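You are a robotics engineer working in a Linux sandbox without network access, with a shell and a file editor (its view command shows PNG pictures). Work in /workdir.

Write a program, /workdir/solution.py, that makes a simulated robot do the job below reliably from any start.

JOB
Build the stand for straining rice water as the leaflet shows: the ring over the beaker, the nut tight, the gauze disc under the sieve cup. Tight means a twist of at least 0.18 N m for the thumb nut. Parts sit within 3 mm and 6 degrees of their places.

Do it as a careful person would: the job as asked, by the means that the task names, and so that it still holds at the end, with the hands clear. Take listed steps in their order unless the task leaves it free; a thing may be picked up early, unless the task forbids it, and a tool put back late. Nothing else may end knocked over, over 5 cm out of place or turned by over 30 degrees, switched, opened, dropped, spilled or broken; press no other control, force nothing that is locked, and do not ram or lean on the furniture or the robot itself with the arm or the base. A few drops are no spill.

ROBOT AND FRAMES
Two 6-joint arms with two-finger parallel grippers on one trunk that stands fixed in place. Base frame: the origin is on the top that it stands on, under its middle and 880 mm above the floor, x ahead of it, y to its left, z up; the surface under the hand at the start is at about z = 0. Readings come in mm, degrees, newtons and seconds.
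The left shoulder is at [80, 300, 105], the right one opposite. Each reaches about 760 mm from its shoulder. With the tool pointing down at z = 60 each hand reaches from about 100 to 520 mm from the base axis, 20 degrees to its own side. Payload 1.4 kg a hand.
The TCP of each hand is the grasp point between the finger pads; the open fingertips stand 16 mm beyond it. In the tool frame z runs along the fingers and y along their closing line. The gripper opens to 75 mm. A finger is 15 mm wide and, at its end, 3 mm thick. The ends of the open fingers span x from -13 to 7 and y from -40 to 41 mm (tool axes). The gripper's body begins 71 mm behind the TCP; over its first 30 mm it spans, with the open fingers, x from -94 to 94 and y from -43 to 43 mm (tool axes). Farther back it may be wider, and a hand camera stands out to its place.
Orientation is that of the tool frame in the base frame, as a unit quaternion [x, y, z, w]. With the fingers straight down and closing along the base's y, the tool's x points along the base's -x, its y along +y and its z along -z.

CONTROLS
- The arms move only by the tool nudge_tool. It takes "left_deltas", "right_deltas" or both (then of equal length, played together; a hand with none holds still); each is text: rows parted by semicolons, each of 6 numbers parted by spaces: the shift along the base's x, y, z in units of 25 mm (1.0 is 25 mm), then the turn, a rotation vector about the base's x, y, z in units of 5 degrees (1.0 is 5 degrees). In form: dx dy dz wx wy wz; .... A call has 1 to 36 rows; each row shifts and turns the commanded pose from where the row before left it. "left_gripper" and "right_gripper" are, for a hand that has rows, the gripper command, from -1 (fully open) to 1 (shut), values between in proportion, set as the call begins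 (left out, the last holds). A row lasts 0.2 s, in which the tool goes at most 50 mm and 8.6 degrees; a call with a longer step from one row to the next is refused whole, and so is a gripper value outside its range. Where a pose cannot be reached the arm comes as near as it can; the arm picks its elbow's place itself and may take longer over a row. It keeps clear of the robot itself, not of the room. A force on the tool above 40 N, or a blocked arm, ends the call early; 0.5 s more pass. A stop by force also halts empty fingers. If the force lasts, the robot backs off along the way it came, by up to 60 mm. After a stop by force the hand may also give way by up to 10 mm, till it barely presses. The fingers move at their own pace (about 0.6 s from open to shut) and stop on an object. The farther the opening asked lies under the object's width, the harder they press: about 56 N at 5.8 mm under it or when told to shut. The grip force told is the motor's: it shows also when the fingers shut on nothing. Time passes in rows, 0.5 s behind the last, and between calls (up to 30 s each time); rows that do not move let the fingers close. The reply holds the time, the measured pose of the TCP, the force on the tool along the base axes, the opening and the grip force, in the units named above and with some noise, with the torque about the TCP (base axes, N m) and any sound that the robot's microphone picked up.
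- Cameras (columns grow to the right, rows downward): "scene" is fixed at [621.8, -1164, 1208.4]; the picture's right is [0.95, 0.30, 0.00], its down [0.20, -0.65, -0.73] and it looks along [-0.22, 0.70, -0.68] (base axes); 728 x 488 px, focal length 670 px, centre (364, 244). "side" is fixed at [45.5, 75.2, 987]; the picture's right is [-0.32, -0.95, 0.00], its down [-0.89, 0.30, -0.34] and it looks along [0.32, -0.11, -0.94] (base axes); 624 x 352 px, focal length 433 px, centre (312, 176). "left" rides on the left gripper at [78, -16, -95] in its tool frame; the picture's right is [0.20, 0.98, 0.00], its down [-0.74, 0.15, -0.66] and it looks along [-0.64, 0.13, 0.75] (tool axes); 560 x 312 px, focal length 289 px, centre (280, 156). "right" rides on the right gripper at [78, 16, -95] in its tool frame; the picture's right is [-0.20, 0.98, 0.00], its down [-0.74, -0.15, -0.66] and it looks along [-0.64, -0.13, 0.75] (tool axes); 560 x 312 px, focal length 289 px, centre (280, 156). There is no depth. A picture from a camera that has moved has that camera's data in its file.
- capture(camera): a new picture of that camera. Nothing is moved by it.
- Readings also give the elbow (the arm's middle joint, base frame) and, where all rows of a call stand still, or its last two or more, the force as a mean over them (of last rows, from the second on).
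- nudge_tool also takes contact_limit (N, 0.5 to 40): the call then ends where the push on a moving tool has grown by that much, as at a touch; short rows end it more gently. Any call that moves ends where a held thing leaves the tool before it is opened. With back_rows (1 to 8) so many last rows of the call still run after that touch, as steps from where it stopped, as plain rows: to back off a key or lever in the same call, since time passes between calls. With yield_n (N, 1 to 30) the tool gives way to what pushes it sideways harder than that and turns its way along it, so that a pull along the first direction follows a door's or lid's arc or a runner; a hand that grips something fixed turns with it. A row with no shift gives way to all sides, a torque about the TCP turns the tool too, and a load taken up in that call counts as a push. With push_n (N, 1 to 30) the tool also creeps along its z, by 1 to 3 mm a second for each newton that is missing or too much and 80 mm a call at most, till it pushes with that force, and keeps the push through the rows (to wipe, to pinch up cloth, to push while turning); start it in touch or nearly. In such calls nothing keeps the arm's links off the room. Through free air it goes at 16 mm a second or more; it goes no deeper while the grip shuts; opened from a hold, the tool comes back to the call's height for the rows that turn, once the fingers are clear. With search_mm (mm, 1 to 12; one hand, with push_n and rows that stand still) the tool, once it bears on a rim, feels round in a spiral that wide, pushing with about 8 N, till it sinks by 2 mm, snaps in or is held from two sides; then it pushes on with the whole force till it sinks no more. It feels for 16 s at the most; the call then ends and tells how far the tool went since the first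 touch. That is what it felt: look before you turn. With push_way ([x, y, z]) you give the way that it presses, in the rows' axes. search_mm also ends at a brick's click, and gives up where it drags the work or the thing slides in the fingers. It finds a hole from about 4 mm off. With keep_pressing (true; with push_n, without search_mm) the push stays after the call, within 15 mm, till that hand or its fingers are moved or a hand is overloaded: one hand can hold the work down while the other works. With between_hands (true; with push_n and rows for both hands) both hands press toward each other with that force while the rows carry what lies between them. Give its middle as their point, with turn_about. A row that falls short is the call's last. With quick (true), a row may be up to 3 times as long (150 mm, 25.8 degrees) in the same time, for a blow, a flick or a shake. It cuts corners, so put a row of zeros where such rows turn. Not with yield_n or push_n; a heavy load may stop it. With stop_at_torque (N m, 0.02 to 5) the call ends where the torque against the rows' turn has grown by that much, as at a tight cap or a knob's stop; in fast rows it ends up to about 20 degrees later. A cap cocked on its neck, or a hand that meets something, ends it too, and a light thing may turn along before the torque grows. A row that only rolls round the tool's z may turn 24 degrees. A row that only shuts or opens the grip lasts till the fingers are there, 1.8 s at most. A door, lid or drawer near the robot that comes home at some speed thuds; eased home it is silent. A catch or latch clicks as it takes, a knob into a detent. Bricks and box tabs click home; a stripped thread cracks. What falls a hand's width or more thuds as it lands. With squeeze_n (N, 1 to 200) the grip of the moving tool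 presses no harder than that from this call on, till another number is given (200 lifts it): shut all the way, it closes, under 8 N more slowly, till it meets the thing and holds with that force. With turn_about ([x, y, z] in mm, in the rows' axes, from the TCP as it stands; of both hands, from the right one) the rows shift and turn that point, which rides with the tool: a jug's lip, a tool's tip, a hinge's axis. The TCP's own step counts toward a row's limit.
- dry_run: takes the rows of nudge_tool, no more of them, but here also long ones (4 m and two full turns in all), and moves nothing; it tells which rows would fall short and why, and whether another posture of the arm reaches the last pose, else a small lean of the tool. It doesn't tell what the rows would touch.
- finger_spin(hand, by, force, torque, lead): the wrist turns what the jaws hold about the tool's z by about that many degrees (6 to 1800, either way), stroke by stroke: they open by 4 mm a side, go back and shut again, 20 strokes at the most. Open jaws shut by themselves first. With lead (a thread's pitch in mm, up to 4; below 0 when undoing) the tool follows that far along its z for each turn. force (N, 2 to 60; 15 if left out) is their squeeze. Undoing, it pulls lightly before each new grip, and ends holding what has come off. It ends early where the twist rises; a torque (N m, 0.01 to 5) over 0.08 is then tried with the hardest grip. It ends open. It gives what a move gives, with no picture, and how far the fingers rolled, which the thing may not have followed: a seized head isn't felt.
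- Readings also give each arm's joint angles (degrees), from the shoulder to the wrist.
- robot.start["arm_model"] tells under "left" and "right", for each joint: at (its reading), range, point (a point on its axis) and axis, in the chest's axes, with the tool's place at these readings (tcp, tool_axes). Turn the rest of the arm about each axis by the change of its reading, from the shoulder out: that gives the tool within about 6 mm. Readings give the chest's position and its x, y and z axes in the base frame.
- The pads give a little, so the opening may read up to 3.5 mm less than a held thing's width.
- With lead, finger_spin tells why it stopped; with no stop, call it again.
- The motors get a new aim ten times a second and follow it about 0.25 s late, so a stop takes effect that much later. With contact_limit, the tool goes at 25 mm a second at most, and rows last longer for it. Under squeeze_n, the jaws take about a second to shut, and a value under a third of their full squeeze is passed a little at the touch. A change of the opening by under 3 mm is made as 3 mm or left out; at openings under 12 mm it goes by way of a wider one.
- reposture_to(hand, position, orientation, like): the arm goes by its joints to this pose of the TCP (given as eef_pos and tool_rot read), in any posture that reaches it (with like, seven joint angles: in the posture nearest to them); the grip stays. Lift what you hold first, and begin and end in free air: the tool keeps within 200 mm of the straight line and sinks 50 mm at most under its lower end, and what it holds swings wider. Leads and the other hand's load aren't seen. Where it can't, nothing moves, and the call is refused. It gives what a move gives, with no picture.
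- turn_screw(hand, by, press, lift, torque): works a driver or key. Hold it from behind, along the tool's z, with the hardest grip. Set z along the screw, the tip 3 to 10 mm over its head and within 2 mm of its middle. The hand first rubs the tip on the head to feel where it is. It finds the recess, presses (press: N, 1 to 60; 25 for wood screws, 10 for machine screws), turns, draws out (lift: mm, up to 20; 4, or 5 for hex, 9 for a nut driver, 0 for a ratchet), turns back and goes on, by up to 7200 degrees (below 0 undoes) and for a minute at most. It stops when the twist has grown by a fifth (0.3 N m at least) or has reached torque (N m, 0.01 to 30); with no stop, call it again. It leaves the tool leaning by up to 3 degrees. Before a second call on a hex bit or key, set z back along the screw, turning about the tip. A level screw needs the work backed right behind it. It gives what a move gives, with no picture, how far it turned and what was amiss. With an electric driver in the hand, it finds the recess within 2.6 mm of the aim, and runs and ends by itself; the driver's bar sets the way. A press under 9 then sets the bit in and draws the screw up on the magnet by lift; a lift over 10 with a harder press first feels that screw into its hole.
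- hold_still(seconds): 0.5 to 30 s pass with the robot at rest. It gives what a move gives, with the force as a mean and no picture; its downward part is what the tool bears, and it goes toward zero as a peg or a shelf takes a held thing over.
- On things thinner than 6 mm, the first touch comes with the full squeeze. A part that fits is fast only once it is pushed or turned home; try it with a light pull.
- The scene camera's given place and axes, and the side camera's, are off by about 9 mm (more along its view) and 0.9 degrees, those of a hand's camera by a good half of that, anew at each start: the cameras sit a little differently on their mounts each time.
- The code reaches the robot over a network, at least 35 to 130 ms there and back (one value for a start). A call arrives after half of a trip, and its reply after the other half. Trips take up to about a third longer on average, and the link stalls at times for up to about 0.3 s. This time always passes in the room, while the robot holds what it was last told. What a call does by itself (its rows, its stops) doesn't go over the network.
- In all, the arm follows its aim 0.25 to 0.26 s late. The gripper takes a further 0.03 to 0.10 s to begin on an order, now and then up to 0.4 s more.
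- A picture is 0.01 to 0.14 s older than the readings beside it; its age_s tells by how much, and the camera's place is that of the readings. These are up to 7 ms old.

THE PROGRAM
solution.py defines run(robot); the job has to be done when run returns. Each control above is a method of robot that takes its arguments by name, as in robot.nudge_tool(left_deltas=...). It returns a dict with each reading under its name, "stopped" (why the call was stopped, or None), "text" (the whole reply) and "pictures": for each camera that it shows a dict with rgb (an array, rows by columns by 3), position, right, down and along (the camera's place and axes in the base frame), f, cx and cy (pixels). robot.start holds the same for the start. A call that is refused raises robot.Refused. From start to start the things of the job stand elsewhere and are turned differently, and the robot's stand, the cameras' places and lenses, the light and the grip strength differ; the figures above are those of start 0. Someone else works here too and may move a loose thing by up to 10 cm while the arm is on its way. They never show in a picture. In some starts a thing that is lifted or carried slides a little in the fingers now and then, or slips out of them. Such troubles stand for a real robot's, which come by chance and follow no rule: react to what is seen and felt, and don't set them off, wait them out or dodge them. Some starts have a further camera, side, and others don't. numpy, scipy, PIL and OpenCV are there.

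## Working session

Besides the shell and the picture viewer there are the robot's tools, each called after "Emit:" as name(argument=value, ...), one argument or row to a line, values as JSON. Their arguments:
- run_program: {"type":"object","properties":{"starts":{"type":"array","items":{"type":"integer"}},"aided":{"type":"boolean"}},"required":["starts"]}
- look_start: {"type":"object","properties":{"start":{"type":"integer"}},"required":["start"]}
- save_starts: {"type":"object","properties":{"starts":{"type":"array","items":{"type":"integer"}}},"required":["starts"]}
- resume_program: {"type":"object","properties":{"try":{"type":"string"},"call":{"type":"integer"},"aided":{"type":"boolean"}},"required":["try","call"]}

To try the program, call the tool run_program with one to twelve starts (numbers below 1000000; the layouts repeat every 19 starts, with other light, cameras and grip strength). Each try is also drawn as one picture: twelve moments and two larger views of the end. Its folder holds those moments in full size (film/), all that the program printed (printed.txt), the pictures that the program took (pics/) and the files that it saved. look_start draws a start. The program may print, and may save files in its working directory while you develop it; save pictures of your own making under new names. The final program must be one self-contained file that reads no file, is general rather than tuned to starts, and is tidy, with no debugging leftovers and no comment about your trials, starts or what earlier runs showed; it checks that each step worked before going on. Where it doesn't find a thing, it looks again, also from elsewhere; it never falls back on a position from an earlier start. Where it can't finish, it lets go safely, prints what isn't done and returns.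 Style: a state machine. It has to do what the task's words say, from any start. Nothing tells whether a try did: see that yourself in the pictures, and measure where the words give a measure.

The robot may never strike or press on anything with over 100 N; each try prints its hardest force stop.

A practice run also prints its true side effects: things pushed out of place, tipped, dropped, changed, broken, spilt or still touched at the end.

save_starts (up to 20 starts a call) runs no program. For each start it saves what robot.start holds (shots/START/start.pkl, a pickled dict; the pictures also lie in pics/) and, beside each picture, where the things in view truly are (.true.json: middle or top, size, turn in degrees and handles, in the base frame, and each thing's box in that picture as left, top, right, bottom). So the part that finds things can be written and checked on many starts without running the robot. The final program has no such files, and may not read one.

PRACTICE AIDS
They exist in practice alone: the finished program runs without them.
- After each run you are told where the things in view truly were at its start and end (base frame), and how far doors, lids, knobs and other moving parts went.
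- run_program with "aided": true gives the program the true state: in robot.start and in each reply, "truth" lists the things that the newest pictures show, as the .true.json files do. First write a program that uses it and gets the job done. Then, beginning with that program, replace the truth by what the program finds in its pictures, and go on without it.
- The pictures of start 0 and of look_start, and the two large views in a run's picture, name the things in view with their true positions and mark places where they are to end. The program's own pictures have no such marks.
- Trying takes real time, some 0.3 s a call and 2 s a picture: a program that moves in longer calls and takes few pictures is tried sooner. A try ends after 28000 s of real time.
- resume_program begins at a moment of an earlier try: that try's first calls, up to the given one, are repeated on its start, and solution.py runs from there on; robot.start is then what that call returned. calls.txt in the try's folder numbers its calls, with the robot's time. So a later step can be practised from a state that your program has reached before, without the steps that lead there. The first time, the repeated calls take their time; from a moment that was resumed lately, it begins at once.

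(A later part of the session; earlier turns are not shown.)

```bash
cd /workdir && ls -la src dev && wc -l src/* && cat build.py
```

```text
dev:
total 176
drwxr-xr-x 2 agent agent 4096 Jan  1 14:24 .
drwxr-xr-x 9 agent agent 4096 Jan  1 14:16 ..
-rw-r--r-- 1 agent agent 6690 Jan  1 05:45 BA005.pkl
-rw-r--r-- 1 agent agent 4762 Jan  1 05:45 T005.pkl
-rw-r--r-- 1 agent agent 4463 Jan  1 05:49 base.py
-rw-r--r-- 1 agent agent 1293 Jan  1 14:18 beak.py
-rw-r--r-- 1 agent agent  870 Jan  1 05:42 crop.py
-rw-r--r-- 1 agent agent  683 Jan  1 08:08 dbg.py
-rw-r--r-- 1 agent agent  225 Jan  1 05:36 fake.py
-rw-r--r-- 1 agent agent 8395 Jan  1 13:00 hook.py
-rw-r--r-- 1 agent agent 1706 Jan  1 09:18 joints.py
-rw-r--r-- 1 agent agent 1874 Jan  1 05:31 kin.py
-rw-r--r-- 1 agent agent  841 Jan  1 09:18 lags.py
-rw-r--r-- 1 agent agent 1646 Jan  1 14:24 lags2.py
-rw-r--r-- 1 agent agent  144 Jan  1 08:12 lib.py
-rw-r--r-- 1 agent agent 2204 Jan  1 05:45 model0.py
-rw-r--r-- 1 agent agent  797 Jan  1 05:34 mont.py
-rw-r--r-- 1 agent agent  805 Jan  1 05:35 plan1.py
-rw-r--r-- 1 agent agent 2414 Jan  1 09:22 plantest.py
-rw-r--r-- 1 agent agent 1825 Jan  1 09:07 replay.py
-rw-r--r-- 1 agent agent 3280 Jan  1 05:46 rz.py
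-rw-r--r-- 1 agent agent 2870 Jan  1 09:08 show.py
-rw-r--r-- 1 agent agent  476 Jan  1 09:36 sub.py
-rw-r--r-- 1 agent agent  618 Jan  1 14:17 surv.py
-rw-r--r-- 1 agent agent  325 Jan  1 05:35 t1.py
-rw-r--r-- 1 agent agent 1017 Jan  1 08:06 t10.py
-rw-r--r-- 1 agent agent 3256 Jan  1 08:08 t11.py
-rw-r--r-- 1 agent agent 1488 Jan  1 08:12 t12.py
-rw-r--r-- 1 agent agent  643 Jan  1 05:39 t2.py
-rw-r--r-- 1 agent agent  429 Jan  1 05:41 t3.py
-rw-r--r-- 1 agent agent 1065 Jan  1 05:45 t4.py
-rw-r--r-- 1 agent agent 3449 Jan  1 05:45 t5.py
-rw-r--r-- 1 agent agent 1290 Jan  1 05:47 t6.py
-rw-r--r-- 1 agent agent 1008 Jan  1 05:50 t7.py
-rw-r--r-- 1 agent agent 1581 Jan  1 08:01 t8.py
-rw-r--r-- 1 agent agent 2653 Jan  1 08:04 t9.py
-rw-r--r-- 1 agent agent 5930 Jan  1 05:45 vis0.py
-rw-r--r-- 1 agent agent  617 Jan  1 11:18 x_tight.py

src:
total 116
drwxr-xr-x 2 agent agent  4096 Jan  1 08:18 .
drwxr-xr-x 9 agent agent  4096 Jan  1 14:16 ..
-rw-r--r-- 1 agent agent  7566 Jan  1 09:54 10_geometry.py
-rw-r--r-- 1 agent agent  9864 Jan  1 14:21 20_things.py
-rw-r--r-- 1 agent agent 10071 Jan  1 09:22 30_arm.py
-rw-r--r-- 1 agent agent  8959 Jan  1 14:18 40_view.py
-rw-r--r-- 1 agent agent 13513 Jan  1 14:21 45_eyes.py
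-rw-r--r-- 1 agent agent 14026 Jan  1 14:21 50_plan.py
-rw-r--r-- 1 agent agent 10681 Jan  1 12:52 60_move.py
-rw-r--r-- 1 agent agent 19467 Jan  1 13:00 70_job.py
  221 src/10_geometry.py
  184 src/20_things.py
  209 src/30_arm.py
  160 src/40_view.py
  236 src/45_eyes.py
  244 src/50_plan.py
  195 src/60_move.py
  420 src/70_job.py
 1869 total
"""build.py [final] [from=RUN:CALL[:STATE]] [extra.py ...]"""
import glob,sys,pickle,zlib,base64,numpy as np
src=''.join(open(f).read() for f in sorted(glob.glob('/workdir/src/*.py')))
if 'final' not in sys.argv:
    src+=open('/workdir/dev/hook.py').read()
    for a in sys.argv[1:]:
        if a.startswith('from='):
            run,call,*state=a[5:].split(':'); run=sorted(glob.glob('/workdir/runs/*%s*'%run))[-1]
            start,points,truth=pickle.load(open(run+'/points.pkl','rb')); start=dict(start)
            start['pictures']={h:dict(start['pictures'][h],rgb=0*start['pictures'][h]['rgb']) for h in('left','right')}
            src+='\nRESUME=%r\n'%base64.b85encode(zlib.compress(pickle.dumps((start,points[int(call)],{k:v for k,v in truth.items() if 'board' in k}))))
            if state: src+='STATE=%r\n'%state[0]
            print('resume',run,call,points[int(call)][0])
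        else: src+='\n'+open(a).read()
open('/workdir/solution.py','w').write(src); compile(src,'solution.py','exec'); print(len(src.splitlines()),'lines')
```

```bash
cd /workdir && cat src/00* src/10* src/20*
```

```text
"""Builds the stand for straining rice water.

Lengths are in mm, angles in degrees. All planning is done in the frame of the parts board. A Kalman filter
fits outline models to the hand cameras' pictures and so tracks the parts and the errors of the arms. A state
machine takes the parts in the leaflet's order, and checks each step before it goes on.
"""
import functools
import itertools
from dataclasses import dataclass, replace

import cv2
import numpy as np
from scipy.spatial.transform import Rotation

RAD = np.pi / 180
HANDS = ('left', 'right')
OTHER = {'left': 'right', 'right': 'left'}
X, Y, Z = np.eye(3)


class Setback(Exception):
    """A step did not work; the state machine decides how to go on."""


class Resistance(Setback):
    """A turn ended early because the twist against it rose."""


# ---------------------------------------------------------------------------------------------------- geometry

def norm(v):
    return np.linalg.norm(v, axis=-1)


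def unit(v):
    return v / np.maximum(norm(v), 1e-12)[..., None]


def ramp(value, zero, one):
    return np.clip((value - zero) / (one - zero), 0, 1)


def skew(v):
    return np.cross(np.eye(3), np.asarray(v)[..., None, :])


def turn(w):
    """Rotation matrices of rotation vectors."""
    w = np.asarray(w, float)
    angle, K = norm(w)[..., None, None] * RAD, skew(unit(w))
    return np.eye(3) + np.sin(angle) * K + (1 - np.cos(angle)) * (K @ K)


def rotvec(R):
    """Rotation vectors of rotation matrices."""
    v = np.stack([R[..., 2, 1] - R[..., 1, 2], R[..., 0, 2] - R[..., 2, 0], R[..., 1, 0] - R[..., 0, 1]], -1)
    cosine = R[..., 0, 0] + R[..., 1, 1] + R[..., 2, 2] - 1
    return unit(v) * np.arctan2(norm(v), cosine)[..., None] / RAD


def pose(p=(0, 0, 0), R=np.eye(3)):
    p, R = np.asarray(p, float), np.asarray(R, float)
    T = np.zeros(np.broadcast_shapes(p.shape[:-1], R.shape[:-2]) + (4, 4))
    T[..., :3, :3], T[..., :3, 3], T[..., 3, 3] = R, p, 1
    return T


def yawed(angle, p=(0, 0, 0)):
    return pose(p, turn(np.multiply.outer(angle, Z)))


def origin(T):
    return T[..., :3, 3]


def axes(T):
    return T[..., :3, :3]


def inverse(T):
    R = np.swapaxes(axes(T), -1, -2)
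    return pose(-(R @ origin(T)[..., None])[..., 0], R)


def place(T, points):
    """Carries one point or a list of points by each of the poses T."""
    points = np.asarray(points, float)
    if points.ndim == 1:
        return axes(T) @ points + origin(T)
    return points @ np.swapaxes(axes(T), -1, -2) + origin(T)[..., None, :]


def moved(T, step):
    """Shifts T and turns it about its own origin, both along the outer axes."""
    return pose(origin(T) + step[..., :3], turn(step[..., 3:]) @ axes(T))


def gap(A, B):
    """The step that moves A to B."""
    return np.concatenate([origin(B) - origin(A), rotvec(axes(B) @ np.swapaxes(axes(A), -1, -2))], -1)


def between(A, B, count):
    """Poses on the straight way from A to B, without A."""
    return moved(A, np.outer(np.arange(1, count + 1) / count, gap(A, B)))


def tilt(T):
    return np.arccos(np.clip(T[..., 2, 2], -1, 1)) / RAD


def heading(T):
    return np.arctan2(T[..., 1, 0] - T[..., 0, 1], T[..., 0, 0] + T[..., 1, 1]) / RAD


def bearing(tool):
    """The way that a tool leans, or would lean, seen from above."""
    return np.arctan2(-tool[..., 0, 1], tool[..., 1, 1]) / RAD


def wrap(angle, period=360):
    return (angle + period / 2) % period - period / 2


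def aim(yaw, pitch):
    """Tool axes with the fingers pointing down, leaning by pitch toward the bearing yaw."""
    return turn(np.multiply.outer(yaw, Z)) @ turn(np.multiply.outer(pitch, -Y)) @ np.diag([-1., 1., -1.])


def grid(*ranges):
    return np.array(list(itertools.product(*ranges)), float)


def circle(radius, z, count=16, at=(0, 0)):
    a = (np.arange(count) + .5) * 2 * np.pi / count
    return np.c_[at[0] + radius * np.cos(a), at[1] + radius * np.sin(a), np.full(count, z)]


def lathe(profile, at=(0, 0), sides=48):
    """Solid of (radius, z) pairs; with four sides it is square, and the radius is half its width."""
    scale = np.sqrt(2) if sides == 4 else 1.001
    return np.array([circle(r * scale, z, sides, at) for r, z in profile])


def loft(outlines):
    """Closed solid through counterclockwise outlines of rising z."""
    rings = np.array(outlines, float)
    ends = np.repeat(rings[[0, -1]].mean(1, keepdims=True), rings.shape[1], 1)
    return np.concatenate([ends[:1], rings, ends[1:]])


def slab(*levels):
    """Solid through rectangles (x0, x1, y0, y1, z)."""
    return loft([[(x1, y1, z), (x0, y1, z), (x0, y0, z), (x1, y0, z)] for x0, x1, y0, y1, z in levels])


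def box(x0, x1, y0, y1, z0, z1):
    return slab((x0, x1, y0, y1, z0), (x0, x1, y0, y1, z1))


class Mesh:
    """Quad mesh that gives a thing's outline in a picture and tells what it hides."""

    def __init__(self, *solids):
        corners, quads, edges = [], [], []
        for solid in solids:
            rows, sides = solid.shape[:2]
            v = sum(map(len, corners)) + np.arange(rows * sides).reshape(rows, sides)
            q = sum(map(len, quads)) + np.arange((rows - 1) * sides).reshape(rows - 1, sides)
            w = np.roll(v, -1, 1)
            corners.append(solid.reshape(-1, 3))
            quads.append(np.stack([v[:-1], w[:-1], w[1:], v[1:]], -1).reshape(-1, 4))
            edges.append(np.stack([v[1:-1], w[1:-1], q[:-1], q[1:]], -1).reshape(-1, 4))
            edges.append(np.stack([v[:-1], v[1:], q, np.roll(q, 1, 1)], -1).reshape(-1, 4))
        self.corners, self.quads, self.edges = np.vstack(corners), np.vstack(quads), np.vstack(edges)
        c = self.corners[self.quads]
        cross = np.cross(c[:, 2] - c[:, 0], c[:, 3] - c[:, 1])
        self.normals, self.middles = unit(cross), c.mean(1)
        self.sharp = (self.normals[self.edges[:, 2]] * self.normals[self.edges[:, 3]]).sum(1) < .88
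        self.centre = (self.corners.min(0) + self.corners.max(0)) / 2
        self.radius = norm(self.corners - self.centre).max()
        rng = np.random.default_rng(0)
        picked = rng.choice(len(c), 96, p=norm(cross) / norm(cross).sum())
        self.samples = (c[picked] * rng.dirichlet(np.ones(4) / 2, 96)[..., None]).sum(1)

    def outline(self, eye):
        """Ends of the silhouette and crease edges seen from eye, and which of them are silhouettes."""
        front = ((eye - self.middles) * self.normals).sum(1) > 0
        a, b = front[self.edges[:, 2]], front[self.edges[:, 3]]
        use = (a != b) | (a & b & self.sharp)
        ends = np.where(a[use, None], self.edges[use, :2], self.edges[use, 1::-1])
        return self.corners[ends[:, 0]], self.corners[ends[:, 1]], (a != b)[use]


@dataclass
class Block:
    """Box for collision checks."""
    low: tuple
    high: tuple

    def distance(self, points):
        d = np.maximum(np.subtract(self.low, points), points - self.high)
        return norm(np.maximum(d, 0)) + np.minimum(d.max(-1), 0)


@dataclass
class Tube:
    """Upright tube for collision checks; solid where the inner radius is negative."""
    radii: tuple
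    heights: tuple
    at: tuple = (0, 0)

    def distance(self, points):
        r, z = np.hypot(points[..., 0] - self.at[0], points[..., 1] - self.at[1]), points[..., 2]
        a = np.maximum(self.radii[0] - r, r - self.radii[1])
        b = np.maximum(self.heights[0] - z, z - self.heights[1])
        return np.hypot(np.maximum(a, 0), np.maximum(b, 0)) + np.minimum(np.maximum(a, b), 0)


def rod(radius, z0, z1, at=(0, 0)):
    return Tube((-radius, radius), (z0, z1), at)


# ------------------------------------------------------------------------------------------------------ things

BOARD_HALF, BOARD_TOP, BOARD_COLOUR = (150, 210), 12, np.array([.87, 1, 1.11])
UPRIGHT, ON_SIDE, INVERTED = turn([0, 0, 0]), turn([0, 90, 0]), turn([0, 180, 0])
BEARINGS = np.arange(0, 360, 15)


@dataclass(eq=False)
class Grip:
    """A family of ways to hold a part, in the part's frame."""
    point: tuple            # between the pads; turns with the bearing about the part's axis
    bite: float             # how far the fingertips reach beyond that point
    width: float
    opening: float
    bearings: object
    pitches: object

    def hold(self, yaw, pitch):
        return pose(place(yawed(yaw), self.point), aim(yaw, pitch)) @ pose((.5, 0, self.bite - FINGERTIP))


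@dataclass
class Thing:
    mesh: Mesh
    colour: str
    bulk: list              # solids for collision checks
    home: object = None     # where the board holds it
    lines: object = None    # printed lines (starts, ends) by which a clear thing is seen


@dataclass
class Part(Thing):
    base: str = ''          # the thing that it is put on
    seat: tuple = ()        # its place on that thing
    headings: object = ()   # the ways that it may be turned there; none for a round part
    key: float = 0          # the level of the part that meets the guide of its place
    entry: float = 0        # height over its place at which it does so
    stages: tuple = ()      # heights over its place at which it is lined up; it comes in at the first
    draw: float = 25        # how far it is lifted straight from where it lies
    slack: float = 1        # sideways error that its guide takes up with ease
    push: float = 5         # N
    squeeze: float = 30     # N
    threaded: bool = False
    grips: tuple = ()
    rests: tuple = ()       # (axes, height of its origin) of the ways it can lie on a flat top

    def turnable(self, lie):
        """Whether it matters how the part is turned when it lies so."""
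        return len(self.headings) > 0 or abs(lie[2, 2]) < .9


def hoops(*rings):
    starts = [circle(radius, z, 48) for radius, z in rings]
    return np.vstack(starts), np.vstack([np.roll(ring, -1, 0) for ring in starts])


FIXTURES = {
    'board': Thing(Mesh(box(-150, 150, -210, 210, 0, 12)), 'slate', [Block((-150, -210, 0), (150, 210, 12))], pose()),
    'foot': Thing(
        Mesh(slab((-45, 45, -75, 75, 0), (-45, 45, -75, 75, 12.6), (-43.6, 43.6, -73.6, 73.6, 14)),
             lathe([(19, 14), (18, 14), (18, 56), (13.4, 56), (11.4, 53), (11.4, 14)], (0, 46), 4),
             lathe([(34, 14), (33, 14), (33, 22), (28.75, 22), (26.75, 19), (26.75, 14), (26, 14)], (0, -28))),
        'crimson', [Block((-45, -75, 0), (45, 75, 14)), Block((-18, 28, 0), (18, 64, 56)), rod(33, 0, 22, (0, -28))],
        pose((20, 0, 12))),
    'holder': Thing(Mesh(lathe([(20, 0), (20, 22), (12, 22), (12, 0)], sides=4)), 'wood',
                    [Block((-20, -20, 0), (20, 20, 22))], pose((118, 40, 12))),
    'tripod': Thing(Mesh(lathe([(31, 47), (39, 47), (39, 58), (31, 58), (31, 47)])), 'wood',
                    [rod(40, 0, 58)], pose((105, 155, 12))),
    'peg': Thing(Mesh(lathe([(0, 0), (2.5, 0), (2.5, 7), (0, 7)], sides=12)), 'wood', [rod(4, 0, 7)],
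                 pose((118, -45, 12))),
    'bars': Thing(Mesh(box(-11, 11, 38, 46, 0, 8), box(-37, 37, -42, -34, 0, 8)), 'wood',
                  [Block((-11, 38, 0), (11, 46, 8)), Block((-37, -42, 0), (37, -34, 8))], pose((-100, 0, 12))),
}

# Room kept free for what stands round the board: the top itself, low things left and right, a shelf, the leaflet.
SURROUNDINGS = [
    (Block((-999, -999, -99), (999, 999, 0)), pose()),
    (Block((-230, -520, 0), (200, -300, 95)), pose()),
    (Block((-50, -520, 0), (200, -226, 95)), pose()),
    (Block((-190, 208, 0), (0, 440, 24)), pose()),
    (Block((-150, 390, 215), (300, 700, 700)), pose()),
    (Block((0, -500, 0), (200, 500, 320)), pose((176, 0, 0), turn(28 * Y))),
]

PARTS = {
    'post': Part(
        Mesh(lathe([(0, 0), (11, 0), (11, 127), (6.75, 127), (6.75, 144), (5.5, 146), (0, 146)], sides=4),
             lathe([(2.8, 146), (2.8, 158), (0, 158)], sides=16)),
        'brown', [Block((-11, -11, 0), (11, 11, 127)), rod(8, 127, 146), rod(3, 146, 158)], pose((118, 40, 12)),
        base='foot', seat=(0, 46, 14), headings=range(0, 360, 90), entry=42, stages=(66, 48),
        draw=40, slack=1, push=8, squeeze=45,
        grips=(Grip((0, 0, 100), 16, 22, 56, range(0, 360, 90), range(10, 70, 5)),),
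        rests=((UPRIGHT, 0), (ON_SIDE, 11))),
    'beaker': Part(
        Mesh(lathe([(0, 0), (25.7, 0), (28.5, 85), (27.3, 85), (24.5, 3), (0, 3)])), 'line', [rod(28.5, 0, 85)],
        lines=hoops((26.25, 16.25), (26.75, 32.25), (27.25, 48.25), (27.75, 64.25)),
        base='foot', seat=(0, -28, 14), entry=8, stages=(32, 14), draw=30, slack=1.2, push=3, squeeze=15,
        grips=(Grip((0, 0, 62), 13, 55, 75, BEARINGS, range(10, 95, 5)),),
        rests=((UPRIGHT, 0), (turn([0, 88.1, 0]), 25.7))),
    'ring': Part(
        Mesh(lathe([(7, 0), (14, 0), (14, 20), (7, 20), (7, 0)], sides=4), box(-9, 9, -37.5, -13.5, 0, 10),
             lathe([(30.7, 0), (39, 0), (39, 10), (32.7, 10), (30.7, 8), (30.7, 0)], (0, -74))),
        'pale', [Block((-14, -14, 0), (14, 14, 20)), Block((-9, -40, 0), (9, 0, 10)),
                 Tube((30.7, 39), (0, 10), (0, -74))], pose((-100, 49.5, 20)),
        base='post', seat=(0, 0, 127), headings=(0,), entry=19, stages=(50, 38, 24),
        draw=30, slack=.6, push=6, squeeze=50,
        grips=(Grip((0, 0, 17.5), 4, 28, 48, (0, 180), range(0, 60, 5)),
               Grip((0, 0, 11), 8, 28, 50, (90, 270), range(0, 60, 5))),
        rests=((UPRIGHT, 0),)),
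    'nut': Part(
        Mesh(lathe([(3, 0), (9.7, 0), (9.7, 4), (13, 4), (13.8, 5), (13.8, 15), (13, 16), (3, 16), (3, 0)])),
        'gold', [rod(14, 0, 16)],
        base='post', seat=(0, 0, 147), entry=11, stages=(32, 16), slack=.5, push=3, squeeze=30, threaded=True,
        grips=(Grip((0, 0, 11), 5, 28, 48, BEARINGS, range(0, 95, 5)),),
        rests=((UPRIGHT, 0), (ON_SIDE, 14))),
    'cone': Part(
        Mesh(lathe([(0, 0), (5, 0), (6, 18), (30, 48), (30, 56), (38.8, 56), (38.8, 92), (37, 92), (37, 58.5),
                    (31, 58.5), (29, 50), (0, 20)])),
        'green', [Tube((37, 38.8), (56, 92)), rod(38.8, 56, 58.5), rod(30, 36, 56), rod(14, 0, 36)],
        pose((105, 155, 14)),
        base='ring', seat=(0, -74, -46), key=48, entry=8, stages=(72, 30, 14),
        draw=70, slack=1.2, push=3, squeeze=25,
        grips=tuple(Grip((0, side * 37.7, 84), 9, 2, 26, BEARINGS, range(10, 65, 5)) for side in (1, -1)),
        rests=((INVERTED, 92),)),
    'disc': Part(
        Mesh(lathe([(0, 0), (34.4, 0), (34.4, 4.7), (28.8, 4.7), (28.8, 1), (6, 1), (6, 18), (0, 18)])),
        'pale', [rod(34.4, 0, 4.5), rod(6, 0, 18)],
        base='cone', seat=(0, 0, 58.5), entry=33.5, stages=(54, 39), slack=1.2, push=1.5, squeeze=25,
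        grips=(Grip((0, 0, 13.5), 5, 12, 30, BEARINGS, range(0, 50, 5)),),
        rests=((UPRIGHT, 0),)),
    'cup': Part(
        Mesh(lathe([(0, 0), (33, 0), (36, 4), (36, 12), (41.3, 12), (41.3, 34), (38.8, 34), (38.8, 14.25),
                    (31.5, 14.25), (31.5, 2), (0, 2)]),
             loft([[(85.5, 5.4, z), (76, 10.5, z), (40, 10.5, z), (40, -10.5, z), (76, -10.5, z), (85.5, -5.4, z)]
                   for z in (25.5, 30.8)])),
        'yellow', [Tube((38.8, 41.3), (12, 34)), rod(38, 0, 14.3), Block((40, -10.5, 25), (85.5, 10.5, 31))],
        base='cone', seat=(0, 0, 80), headings=(-90,), entry=12, stages=(34, 17),
        slack=1, push=4, squeeze=35,
        grips=tuple(Grip((0, side * 39.9, 27), 8, 2.5, 26, BEARINGS, range(0, 65, 5)) for side in (1, -1)),
        rests=((UPRIGHT, 0),)),
    'lid': Part(
        Mesh(lathe([(0, 0), (35, 0), (38, 3), (38, 7), (43, 7), (43, 10.7), (7.9, 12.7), (7.9, 31), (0, 31)])),
        'brown', [rod(43, 0, 12.7), rod(7.9, 0, 31)],
        base='cup', seat=(0, 0, 27), entry=7, stages=(28, 12), slack=1, push=4, squeeze=30,
        grips=(Grip((0, 0, 24), 8, 16, 40, BEARINGS, range(0, 65, 5)),),
        rests=((UPRIGHT, 0),)),
}
THINGS = {**FIXTURES, **PARTS}


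def over_board(points, margin=0):
    return (abs(points[..., :2]) < np.add(BOARD_HALF, margin)).all(-1)


# ----------------------------------------------------------------------------------------------------- gripper

FINGERTIP = 16
# sections of a finger: z, least and greatest x, inner and outer y from the pad
FINGER = np.array([(-63, -83, 7, 4.3, 24.3), (-53, -67, 7.2, 3.6, 22.6), (-12.7, -27, 7, 0, 6.4),
                   (FINGERTIP, -5, 4.7, 0, 3.2)])
ROLL_AXIS = -43.5
PALM = Mesh(box(-92, 4, -44, 44, -86, -64), lathe([(0, -190), (30, -190), (30, -86), (0, -86)], (ROLL_AXIS, 0), 12))
# spheres (x, y, z, radius) round the gripper's body and the camera with its bracket
PALM_BALLS = np.array([(x, y, -82, 24) for x in (-78, -44, -10) for y in (-30, 0, 30)]
                      + [(ROLL_AXIS, 0, z, 42) for z in (-115, -145, -175)]
                      + [(10, 0, -120, 28), (45, 0, -115, 30), (84, 0, -104, 40)], float)


@functools.lru_cache(None)
def finger_mesh(opening):
    half = opening / 2
    return Mesh(slab(*[(x0, x1, half + y0, half + y1, z) for z, x0, x1, y0, y1 in FINGER]),
                slab(*[(x0, x1, -half - y1, -half - y0, z) for z, x0, x1, y0, y1 in FINGER]))


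def finger_points(*openings):
    points = []
    for opening, z in itertools.product(openings, (-63, -48, -34, -22, -12, -3, 4, 10, FINGERTIP)):
        x0, x1, y0, y1 = (np.interp(z, FINGER[:, 0], FINGER[:, i]) for i in range(1, 5))
        points += [(x, side * (opening / 2 + y), z) for side in (1, -1)
                   for x, y in ((x0, y0), (x1, y0), (x0, y1), (x1, y1), ((x0 + x1) / 2, y1))]
    return np.array(points)cat: 'src/00*': No such file or directory
```

```bash
cd /workdir && cat src/30* src/40*
```

```text
# -------------------------------------------------------------------------------------------------------- arms

# how far a command leads a joint that slides down or up its range, and what each degree of the shoulder's lean adds
FRICTION = np.array([(.7, 1.15, 1.3, 1.45, 1, 1.05), (.55, 1.1, .9, 1.15, .8, .85)])
LOADING = np.array([0, .018, .004, 0, 0, 0])
STIFFNESS = np.array([80, 80, 80, 10, 10, 10]) * RAD      # N m a degree
PLAY, PLAY_WIDTH = np.array([.2, .03, .03, .05, .18, .1]), np.array([.22, 1, 1, 1, .7, .8])
WIDEST = 75


class Chain:
    """Kinematics of an arm in the base frame, for one posture or many."""

    def __init__(self, model, chest):
        self.live = [i for i, (low, high) in enumerate(model['range']) if high > low]
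        self.zero = np.array(model['at'])[self.live]
        self.low, self.high = np.array(model['range'])[self.live].T
        self.points = place(chest, np.array(model['point'])[self.live])
        self.axes = unit(np.array(model['axis'])[self.live]) @ axes(chest).T
        self.end = chest @ pose(model['tcp'], Rotation.from_matrix(np.transpose(model['tool_axes'])).as_matrix())

    def links(self, joints):
        R = turn(self.axes * (joints - self.zero)[..., None])
        links = pose(self.points - (R @ self.points[..., None])[..., 0], R)
        for i in range(1, 6):
            links[..., i, :, :] = links[..., i - 1, :, :] @ links[..., i, :, :]
        return links

    def tool(self, joints):
        return self.links(joints)[..., -1, :, :] @ self.end

    def jacobian(self, joints, point=None):
        """The tool's pose, and the shift of a point on it and its turn for one degree of each joint."""
        links = self.links(joints)
        tool = links[..., -1, :, :] @ self.end
        spins = (axes(links) @ self.axes[..., None])[..., 0]
        pivots = (axes(links) @ self.points[..., None])[..., 0] + origin(links)
        levers = (origin(tool) if point is None else point)[..., None, :] - pivots
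        return tool, np.swapaxes(np.concatenate([np.cross(spins, levers) * RAD, spins], -1), -1, -2)

    def solve(self, goals, start=None):
        """Joint angles for tool poses, and by how many degrees they keep within the joints' limits."""
        joints = np.broadcast_to(self.zero if start is None else start, goals.shape[:-2] + (6,)).copy()
        weights = np.array([1, 1, 1, 3, 3, 3.])
        for _ in range(30):
            tool, J = self.jacobian(joints)
            miss, J = gap(tool, goals) * weights, J * weights[:, None]
            if abs(miss).max() < .01:
                break
            Jt = np.swapaxes(J, -1, -2)
            step = np.linalg.solve(Jt @ J + .02 * np.eye(6), Jt @ miss[..., None])[..., 0]
            step *= 25 / np.maximum(abs(step).max(-1, keepdims=True), 25)
            joints = np.clip(joints + step, self.low - 30, self.high + 30)
        margin = np.minimum(joints - self.low, self.high - joints).min(-1)
        return joints, np.where(norm(miss) < .5, margin, -99)


class Arm:
    """The readings of an arm and what it was last told."""

    def __init__(self, hand, start):
        self.hand = hand
        chest = pose(start['chest position'], Rotation.from_matrix(np.transpose(start['chest axes'])).as_matrix())
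        self.chain = Chain(start['arm_model'][hand], chest)
        self.read(start)
        self.command, self.opening = self.reading.copy(), self.width
        self.way = np.zeros(6)
        self.sliding, self.sticking = np.ones((2, 6)), np.full((2, 6), 1.3)

    def read(self, reply):
        """Takes the joint angles from the reply, refined by its more exact tool pose."""
        hand = self.hand
        self.pose = pose(reply[hand + '_eef_pos'], Rotation.from_quat(reply[hand + '_tool_rot']).as_matrix())
        angles = np.array(reply[hand + '_joint angles'])[self.chain.live]
        tool, J = self.chain.jacobian(angles)
        weights = 1 / np.array([.15, .15, .15, .07, .07, .07])
        J, miss = J * weights[:, None], gap(tool, self.pose) * weights
        self.reading = angles + np.linalg.solve(J.T @ J + np.eye(6) / .11 ** 2, J.T @ miss)
        self.width = reply[hand + '_gripper_width']
        self.wrench = np.r_[reply[hand + '_force'], reply[hand + '_wrist_torque']]

    def preload(self):
        """The side of its backlash that each motor bears on, from -1 to 1."""
        return np.tanh((self.command - self.reading) / PLAY_WIDTH)

    def lead(self, factors=1, joints=None):
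        """The friction of each joint along its present way, times the factors that were learnt for that way."""
        leads = (FRICTION + LOADING * (self.reading if joints is None else joints)[1]) * factors
        return self.way * np.where(self.way > 0, leads[1], leads[0])

    def rows(self, commands):
        """The joint commands as rows for nudge_tool, each with the command that it ends on."""
        rows, last = [], self.command
        for command in np.clip(commands, self.chain.low + .5, self.chain.high - .5):
            step = gap(*self.chain.tool(np.array([last, command])))
            count = int(max(norm(step[:3]) / 45, norm(step[3:]) / 7.8)) + 1
            joints = np.linspace(last, command, count + 1)
            tools = self.chain.tool(joints)
            for step, end in zip(gap(tools[:-1], tools[1:]) / [25, 25, 25, 5, 5, 5], joints[1:]):
                rows.append((' '.join(f'{value:.5f}' for value in step), end))
            last = command
        return rows


# ------------------------------------------------------------------------------------------------------ belief

class Belief:
    """Gaussian estimate of the robot's place, the arms' and cameras' errors and the parts' poses.

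    Each variable has six numbers. A pose comes with its sensitivity: its twist for a change of the variables.
    The pose of a held part is kept relative to the tool.
    """
    SLACK = np.array([.1, .15, .18, .25, .18, .12])

    def __init__(self, arms, start):
        self.arms = arms
        names = ['base', *itertools.product(HANDS, ('offset', 'slack', 'play', 'mount')), *PARTS]
        self.slots = {name: slice(6 * i, 6 * i + 6) for i, name in enumerate(names)}
        self.size = 6 * len(names)
        self.values, self.covariance, self.holders = {}, np.zeros((self.size, self.size)), {}
        self.seen_at = {hand: arm.reading for hand, arm in arms.items()}
        for hand, arm in arms.items():
            self.reset((hand, 'offset'), np.zeros(6), [1, 1, 1.5, 2.5, 2.5, 2.5])
            self.reset((hand, 'slack'), np.zeros(6), self.SLACK)
            self.reset((hand, 'play'), PLAY.copy(), [.1, .06, .08, .15, .12, .1])
            mount = inverse(arm.pose) @ View(start['pictures'][hand]).pose
            self.reset((hand, 'mount'), mount, [4, 4, 5, .5, .5, .5])

    def __contains__(self, name):
        return name in self.values or name in FIXTURES

    def reset(self, name, value, spread):
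        slot = self.slots[name]
        self.values[name], self.covariance[slot], self.covariance[:, slot] = value, 0, 0
        self.widen(name, spread)

    def widen(self, name, spread):
        self.covariance[self.slots[name], self.slots[name]] += np.diag(np.square(spread))

    def forget(self, name):
        self.reset(name, None, np.zeros(6))
        del self.values[name]
        self.holders.pop(name, None)

    def shift(self, step):
        for name, value in self.values.items():
            part = step[self.slots[name]]
            self.values[name] = moved(value, part) if value.ndim == 2 else value + part

    def save(self):
        return dict(self.values), self.covariance.copy()

    def restore(self, saved):
        self.values, self.covariance = dict(saved[0]), saved[1].copy()

    def drift(self, hand):
        """Lets the posture-bound share of an arm's error fade and renew as far as the arm has moved."""
        travel = abs(self.arms[hand].reading - self.seen_at[hand])
        self.seen_at[hand] = self.arms[hand].reading
        keep, slot = np.exp(-(travel + travel.max()) / 120), self.slots[hand, 'slack']
        self.values[hand, 'slack'] = self.values[hand, 'slack'] * keep
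        self.covariance[slot] *= keep[:, None]
        self.covariance[:, slot] *= keep
        self.widen((hand, 'slack'), self.SLACK * np.sqrt(1 - keep ** 2) + .05 * ramp(travel, 0, .3))

    def bias(self, hand):
        return self.values[hand, 'offset'] + self.values[hand, 'slack']

    def joints(self, hand):
        arm = self.arms[hand]
        return arm.reading + self.bias(hand) - self.values[hand, 'play'] * arm.preload()

    def link(self, name, parent=None):
        outer, sensitivity = parent or (np.eye(4), np.zeros((6, self.size)))
        T, own = outer @ self.values[name], np.zeros((6, self.size))
        R = axes(outer)
        own[:, self.slots[name]] = np.block([[R, skew(origin(T)) @ R * RAD], [np.zeros((3, 3)), R * RAD]])
        return T, sensitivity + own

    def tool(self, hand):
        arm, (base, sensitivity) = self.arms[hand], self.link('base')
        tool, J = arm.chain.jacobian(self.joints(hand), origin(inverse(base)))
        J = np.vstack([axes(base) @ J[:3], axes(base) @ J[3:] * RAD])
        for kind, factor in (('offset', 1), ('slack', 1), ('play', -arm.preload())):
            sensitivity[:, self.slots[hand, kind]] = J * factor
        return base @ tool, sensitivity

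    def camera(self, hand):
        return self.link((hand, 'mount'), self.tool(hand))

    def body(self, name):
        if name in FIXTURES:
            return FIXTURES[name].home, np.zeros((6, self.size))
        if name in HANDS:
            return self.tool(name)
        return self.link(name, self.tool(self.holders[name]) if name in self.holders else None)

    def pose(self, name):
        return self.body(name)[0]

    def attach(self, name, hand):
        self.reset(name, inverse(self.pose(hand)) @ self.pose(name), [1.5, 1, 1.5, 2, 2, 2])
        self.holders[name] = hand

    def detach(self, name):
        self.reset(name, self.pose(name), [1.5, 1.5, 1.5, 2, 2, 2])
        del self.holders[name]


# ---------------------------------------------------------------------------------------------------- pictures

# hue, its spread, and the saturations between which a pixel comes to count as that colour
HUES = {'crimson': (345, 12, .3, .45), 'green': (132, 20, .25, .4), 'yellow': (57, 9, .28, .42),
        'brown': (23, 8, .28, .42), 'gold': (41, 9, .38, .52), 'wood': (32, 9, .18, .3), 'slate': (208, 20, .08, .15)}


class View:
    """One picture, with its camera's pose in the board's frame."""

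    def __init__(self, picture, balance=(1, 1, 1)):
        self.raw = cv2.GaussianBlur(picture['rgb'].astype(np.float32), (0, 0), .6)
        self.size = np.array(self.raw.shape[1::-1])
        self.focal, self.centre = picture['f'], np.array([picture['cx'], picture['cy']]) - .5
        frame = np.array([picture['right'], picture['down'], picture['along']]).T
        self.pose = pose(picture['position'], Rotation.from_matrix(frame).as_matrix())
        self.balance(balance)

    def balance(self, gains):
        self.image, self.tints = self.raw * np.float32(gains), {}
        self.hsv = cv2.cvtColor(self.image / 255, cv2.COLOR_RGB2HSV)

    def tint(self, colour):
        """How well each pixel fits a colour, from 0 to 1."""
        if colour not in self.tints:
            hue, saturation, value = cv2.split(self.hsv)
            if colour in HUES:
                middle, spread, low, high = HUES[colour]
                fit = ramp(abs(wrap(hue - middle)), 2.2 * spread, spread) * ramp(saturation, low, high)
                fit *= ramp(value, .18, .28) if colour == 'slate' else ramp(value, .05, .1)
            elif colour == 'pale':
                fit = ramp(saturation, .2, .12) * (1 - self.tint('slate')) * ramp(value, .22, .36)
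            elif colour == 'dark':
                fit = ramp(saturation, .35, .2) * ramp(value, .55, .35)
            else:
                blue = self.image[..., 2] - self.image[..., 0]
                dent = cv2.morphologyEx(self.image[..., 0], cv2.MORPH_BLACKHAT, np.ones((5, 5), np.uint8))
                fit = ramp(dent / (self.image[..., 0] + dent + 15), .025, .11) * ramp(blue / (value * 255 + 10), .1, .25)
            self.tints[colour] = fit.astype(np.float32)
        return self.tints[colour]

    def local(self, points):
        return (points - origin(self.pose)) @ axes(self.pose)

    def pixels(self, points):
        local = self.local(points)
        return local[..., :2] / np.maximum(local[..., 2:], 1e-3) * self.focal + self.centre

    def holds(self, pixels, margin=3):
        return ((pixels > margin) & (pixels < self.size - 1 - margin)).all(-1)

    def sample(self, image, pixels):
        maps = np.clip(pixels, -9, 9999).astype(np.float32)
        return cv2.remap(image, maps[..., 0], maps[..., 1], cv2.INTER_LINEAR, borderMode=cv2.BORDER_REPLICATE)

    def enlarge(self, values):
        """Picture of the values of every fourth pixel."""
        return np.float32(values).reshape(self.size[1] // 4, -1).repeat(4, 0).repeat(4, 1)

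    def may_show(self, mesh, T):
        local = self.local(place(T, mesh.centre))
        slope = self.size / 2 / self.focal
        return ((abs(local[:2]) - slope * local[2]) / np.hypot(1, slope) < mesh.radius).all()

    def depths(self, bodies, pixels):
        """Depth of the nearest of the bodies (mesh, pose) at each pixel."""
        rays = np.c_[(pixels - self.centre) / self.focal, np.ones(len(pixels))]
        nearest = np.full(len(rays), np.inf)
        for mesh, T in bodies:
            if not self.may_show(mesh, T):
                continue
            M = inverse(self.pose) @ T
            quads, normals = place(M, mesh.corners)[mesh.quads], mesh.normals @ axes(M).T
            offsets = (normals * place(M, mesh.middles)).sum(1)
            front = (offsets < 0) & (quads[..., 2].max(1) > 5)
            if not front.any():
                continue
            quads, normals, offsets = quads[front], normals[front], offsets[front]
            flat = quads[..., :2] / np.maximum(quads[..., 2:], 1e-3)
            low, high = flat.min(1), flat.max(1)
            near = np.flatnonzero(((rays[:, :2] >= low.min(0)) & (rays[:, :2] <= high.max(0))).all(1))
            u, v = rays[near, :1], rays[near, 1:2]
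            i, j = np.nonzero((u >= low[:, 0]) & (u <= high[:, 0]) & (v >= low[:, 1]) & (v <= high[:, 1]))
            i = near[i]
            inside = ((np.cross(quads, np.roll(quads, -1, 1))[j] * rays[i, None]).sum(2) <= 1e-9).all(1)
            i, j = i[inside], j[inside]
            np.minimum.at(nearest, i, offsets[j] / np.minimum((normals[j] * rays[i]).sum(1), -1e-9))
        return nearest

    def trace(self, starts, ends, outer, bodies, spacing):
        """Evenly spaced visible points on edges: their places, pixels, picture normals and silhouette flags."""
        reach = norm((starts + ends) / 2 - origin(self.pose))
        lengths = np.minimum(norm(self.pixels(starts) - self.pixels(ends)),
                             1.5 * self.focal * norm(starts - ends) / reach)
        total = np.r_[0, np.cumsum(lengths)]
        marks = np.arange(spacing / 2, total[-1], spacing)
        edge = np.searchsorted(total, marks) - 1
        along = (ends - starts)[edge]
        points = starts[edge] + along * ((marks - total[edge]) / lengths[edge])[:, None]
        pixels, depth = self.pixels(points), self.local(points)[:, 2]
        normals = unit(self.pixels(points + 1e-3 * along) - pixels)[:, ::-1] * [1, -1]
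        keep = np.flatnonzero((depth > 20) & self.holds(pixels))
        probes = pixels[keep] + .15 * normals[keep] * outer[edge[keep], None]
        keep = keep[self.depths(bodies, probes) > depth[keep] - 1]
        return points[keep], pixels[keep], normals[keep], outer[edge[keep]]

    def profiles(self, image, pixels, normals, offsets):
        tangents = normals[:, ::-1] * [-1, 1]
        lines = pixels[:, None] + offsets[:, None] * normals[:, None]
        return sum(self.sample(image, lines + shift * tangents[:, None]) for shift in (-1.2, 0, 1.2)) / 3

    def matches(self, pixels, normals, outer, colour, reach):
        """Offsets along the normals at which the picture shows a fitting edge or line, and their weights."""
        offsets = np.arange(-reach - 3, reach + 3.1, .5)
        if colour == 'line':
            red = self.profiles(self.image[..., 0], pixels, normals, offsets)
            strength = np.minimum(red[:, :-8], red[:, 8:]) - red[:, 4:-4]
            strength = 200 * np.maximum(strength, 0) / (red[:, 4:-4] + 40)
            weight = self.profiles(self.tint('line'), pixels, normals, offsets)[:, 4:-4] * .8 + .2
        else:
            rgb = self.profiles(self.image, pixels, normals, offsets)
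            strength = norm(rgb[:, 5:-3] - rgb[:, 3:-5])
            tint = self.profiles(self.tint(colour), pixels, normals, offsets)
            inside, outside = tint[:, :-8], tint[:, 8:]
            weight = np.where(outer[:, None], (.25 + .75 * inside) * (1 - .4 * outside),
                              .1 + .6 * np.maximum(inside, outside))
        left, middle, right = strength[:, :-2], strength[:, 1:-1], strength[:, 2:]
        shift = .25 * (left - right) / np.minimum(left - 2 * middle + right, -1e-6)
        score = ((middle > left) & (middle >= right)) * weight[:, 1:-1] * middle ** 2 / (middle ** 2 + 64)
        best = np.argsort(-score, 1)[:, :int(min(8, 2 + reach / 4))]
        return np.take_along_axis(offsets[5:-5] + np.clip(shift, -1, 1), best, 1), np.take_along_axis(score, best, 1)

    def slopes(self, points, normals):
        """How far the points move along their picture normals for a twist of their body."""
        local = self.local(points)
        push = np.c_[normals, -(normals * local[:, :2]).sum(1) / local[:, 2]] * (self.focal / local[:, 2:])
        push = push @ axes(self.pose).T
        return np.c_[push, np.cross(points, push)]


def robust_fit(slopes, offsets, weights, mean, starts, scales, gain=.15):
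    """Linear fit to ambiguous matches under a unit normal prior, from many starts: solution and information."""
    size = len(mean)
    x = mean + np.random.default_rng(0).normal(size=(starts, size))
    x[0] = 0
    products = (slopes[:, :, None] * slopes[:, None]).reshape(len(slopes), -1)
    for scale in scales:
        misses = offsets - (x @ slopes.T)[..., None]
        fits = weights * np.exp(-.5 * (misses / scale) ** 2)
        total = fits.sum(2)
        trust = total / (total + .2) * gain / scale ** 2
        pull = (trust * (fits * misses).sum(2) / (total + 1e-9)) @ slopes + mean - x
        information = (trust @ products).reshape(-1, size, size) + np.eye(size)
        x = x + np.linalg.solve(information, pull[..., None])[..., 0]
    misses = offsets - (x @ slopes.T)[..., None]
    fits = (weights * np.exp(-.5 * (misses / max(scales[-1], 1)) ** 2)).max(2)
    best = np.argmax(2 * gain * fits.sum(1) - .5 * ((x - mean) ** 2).sum(1))
    return x[best], information[best]
```

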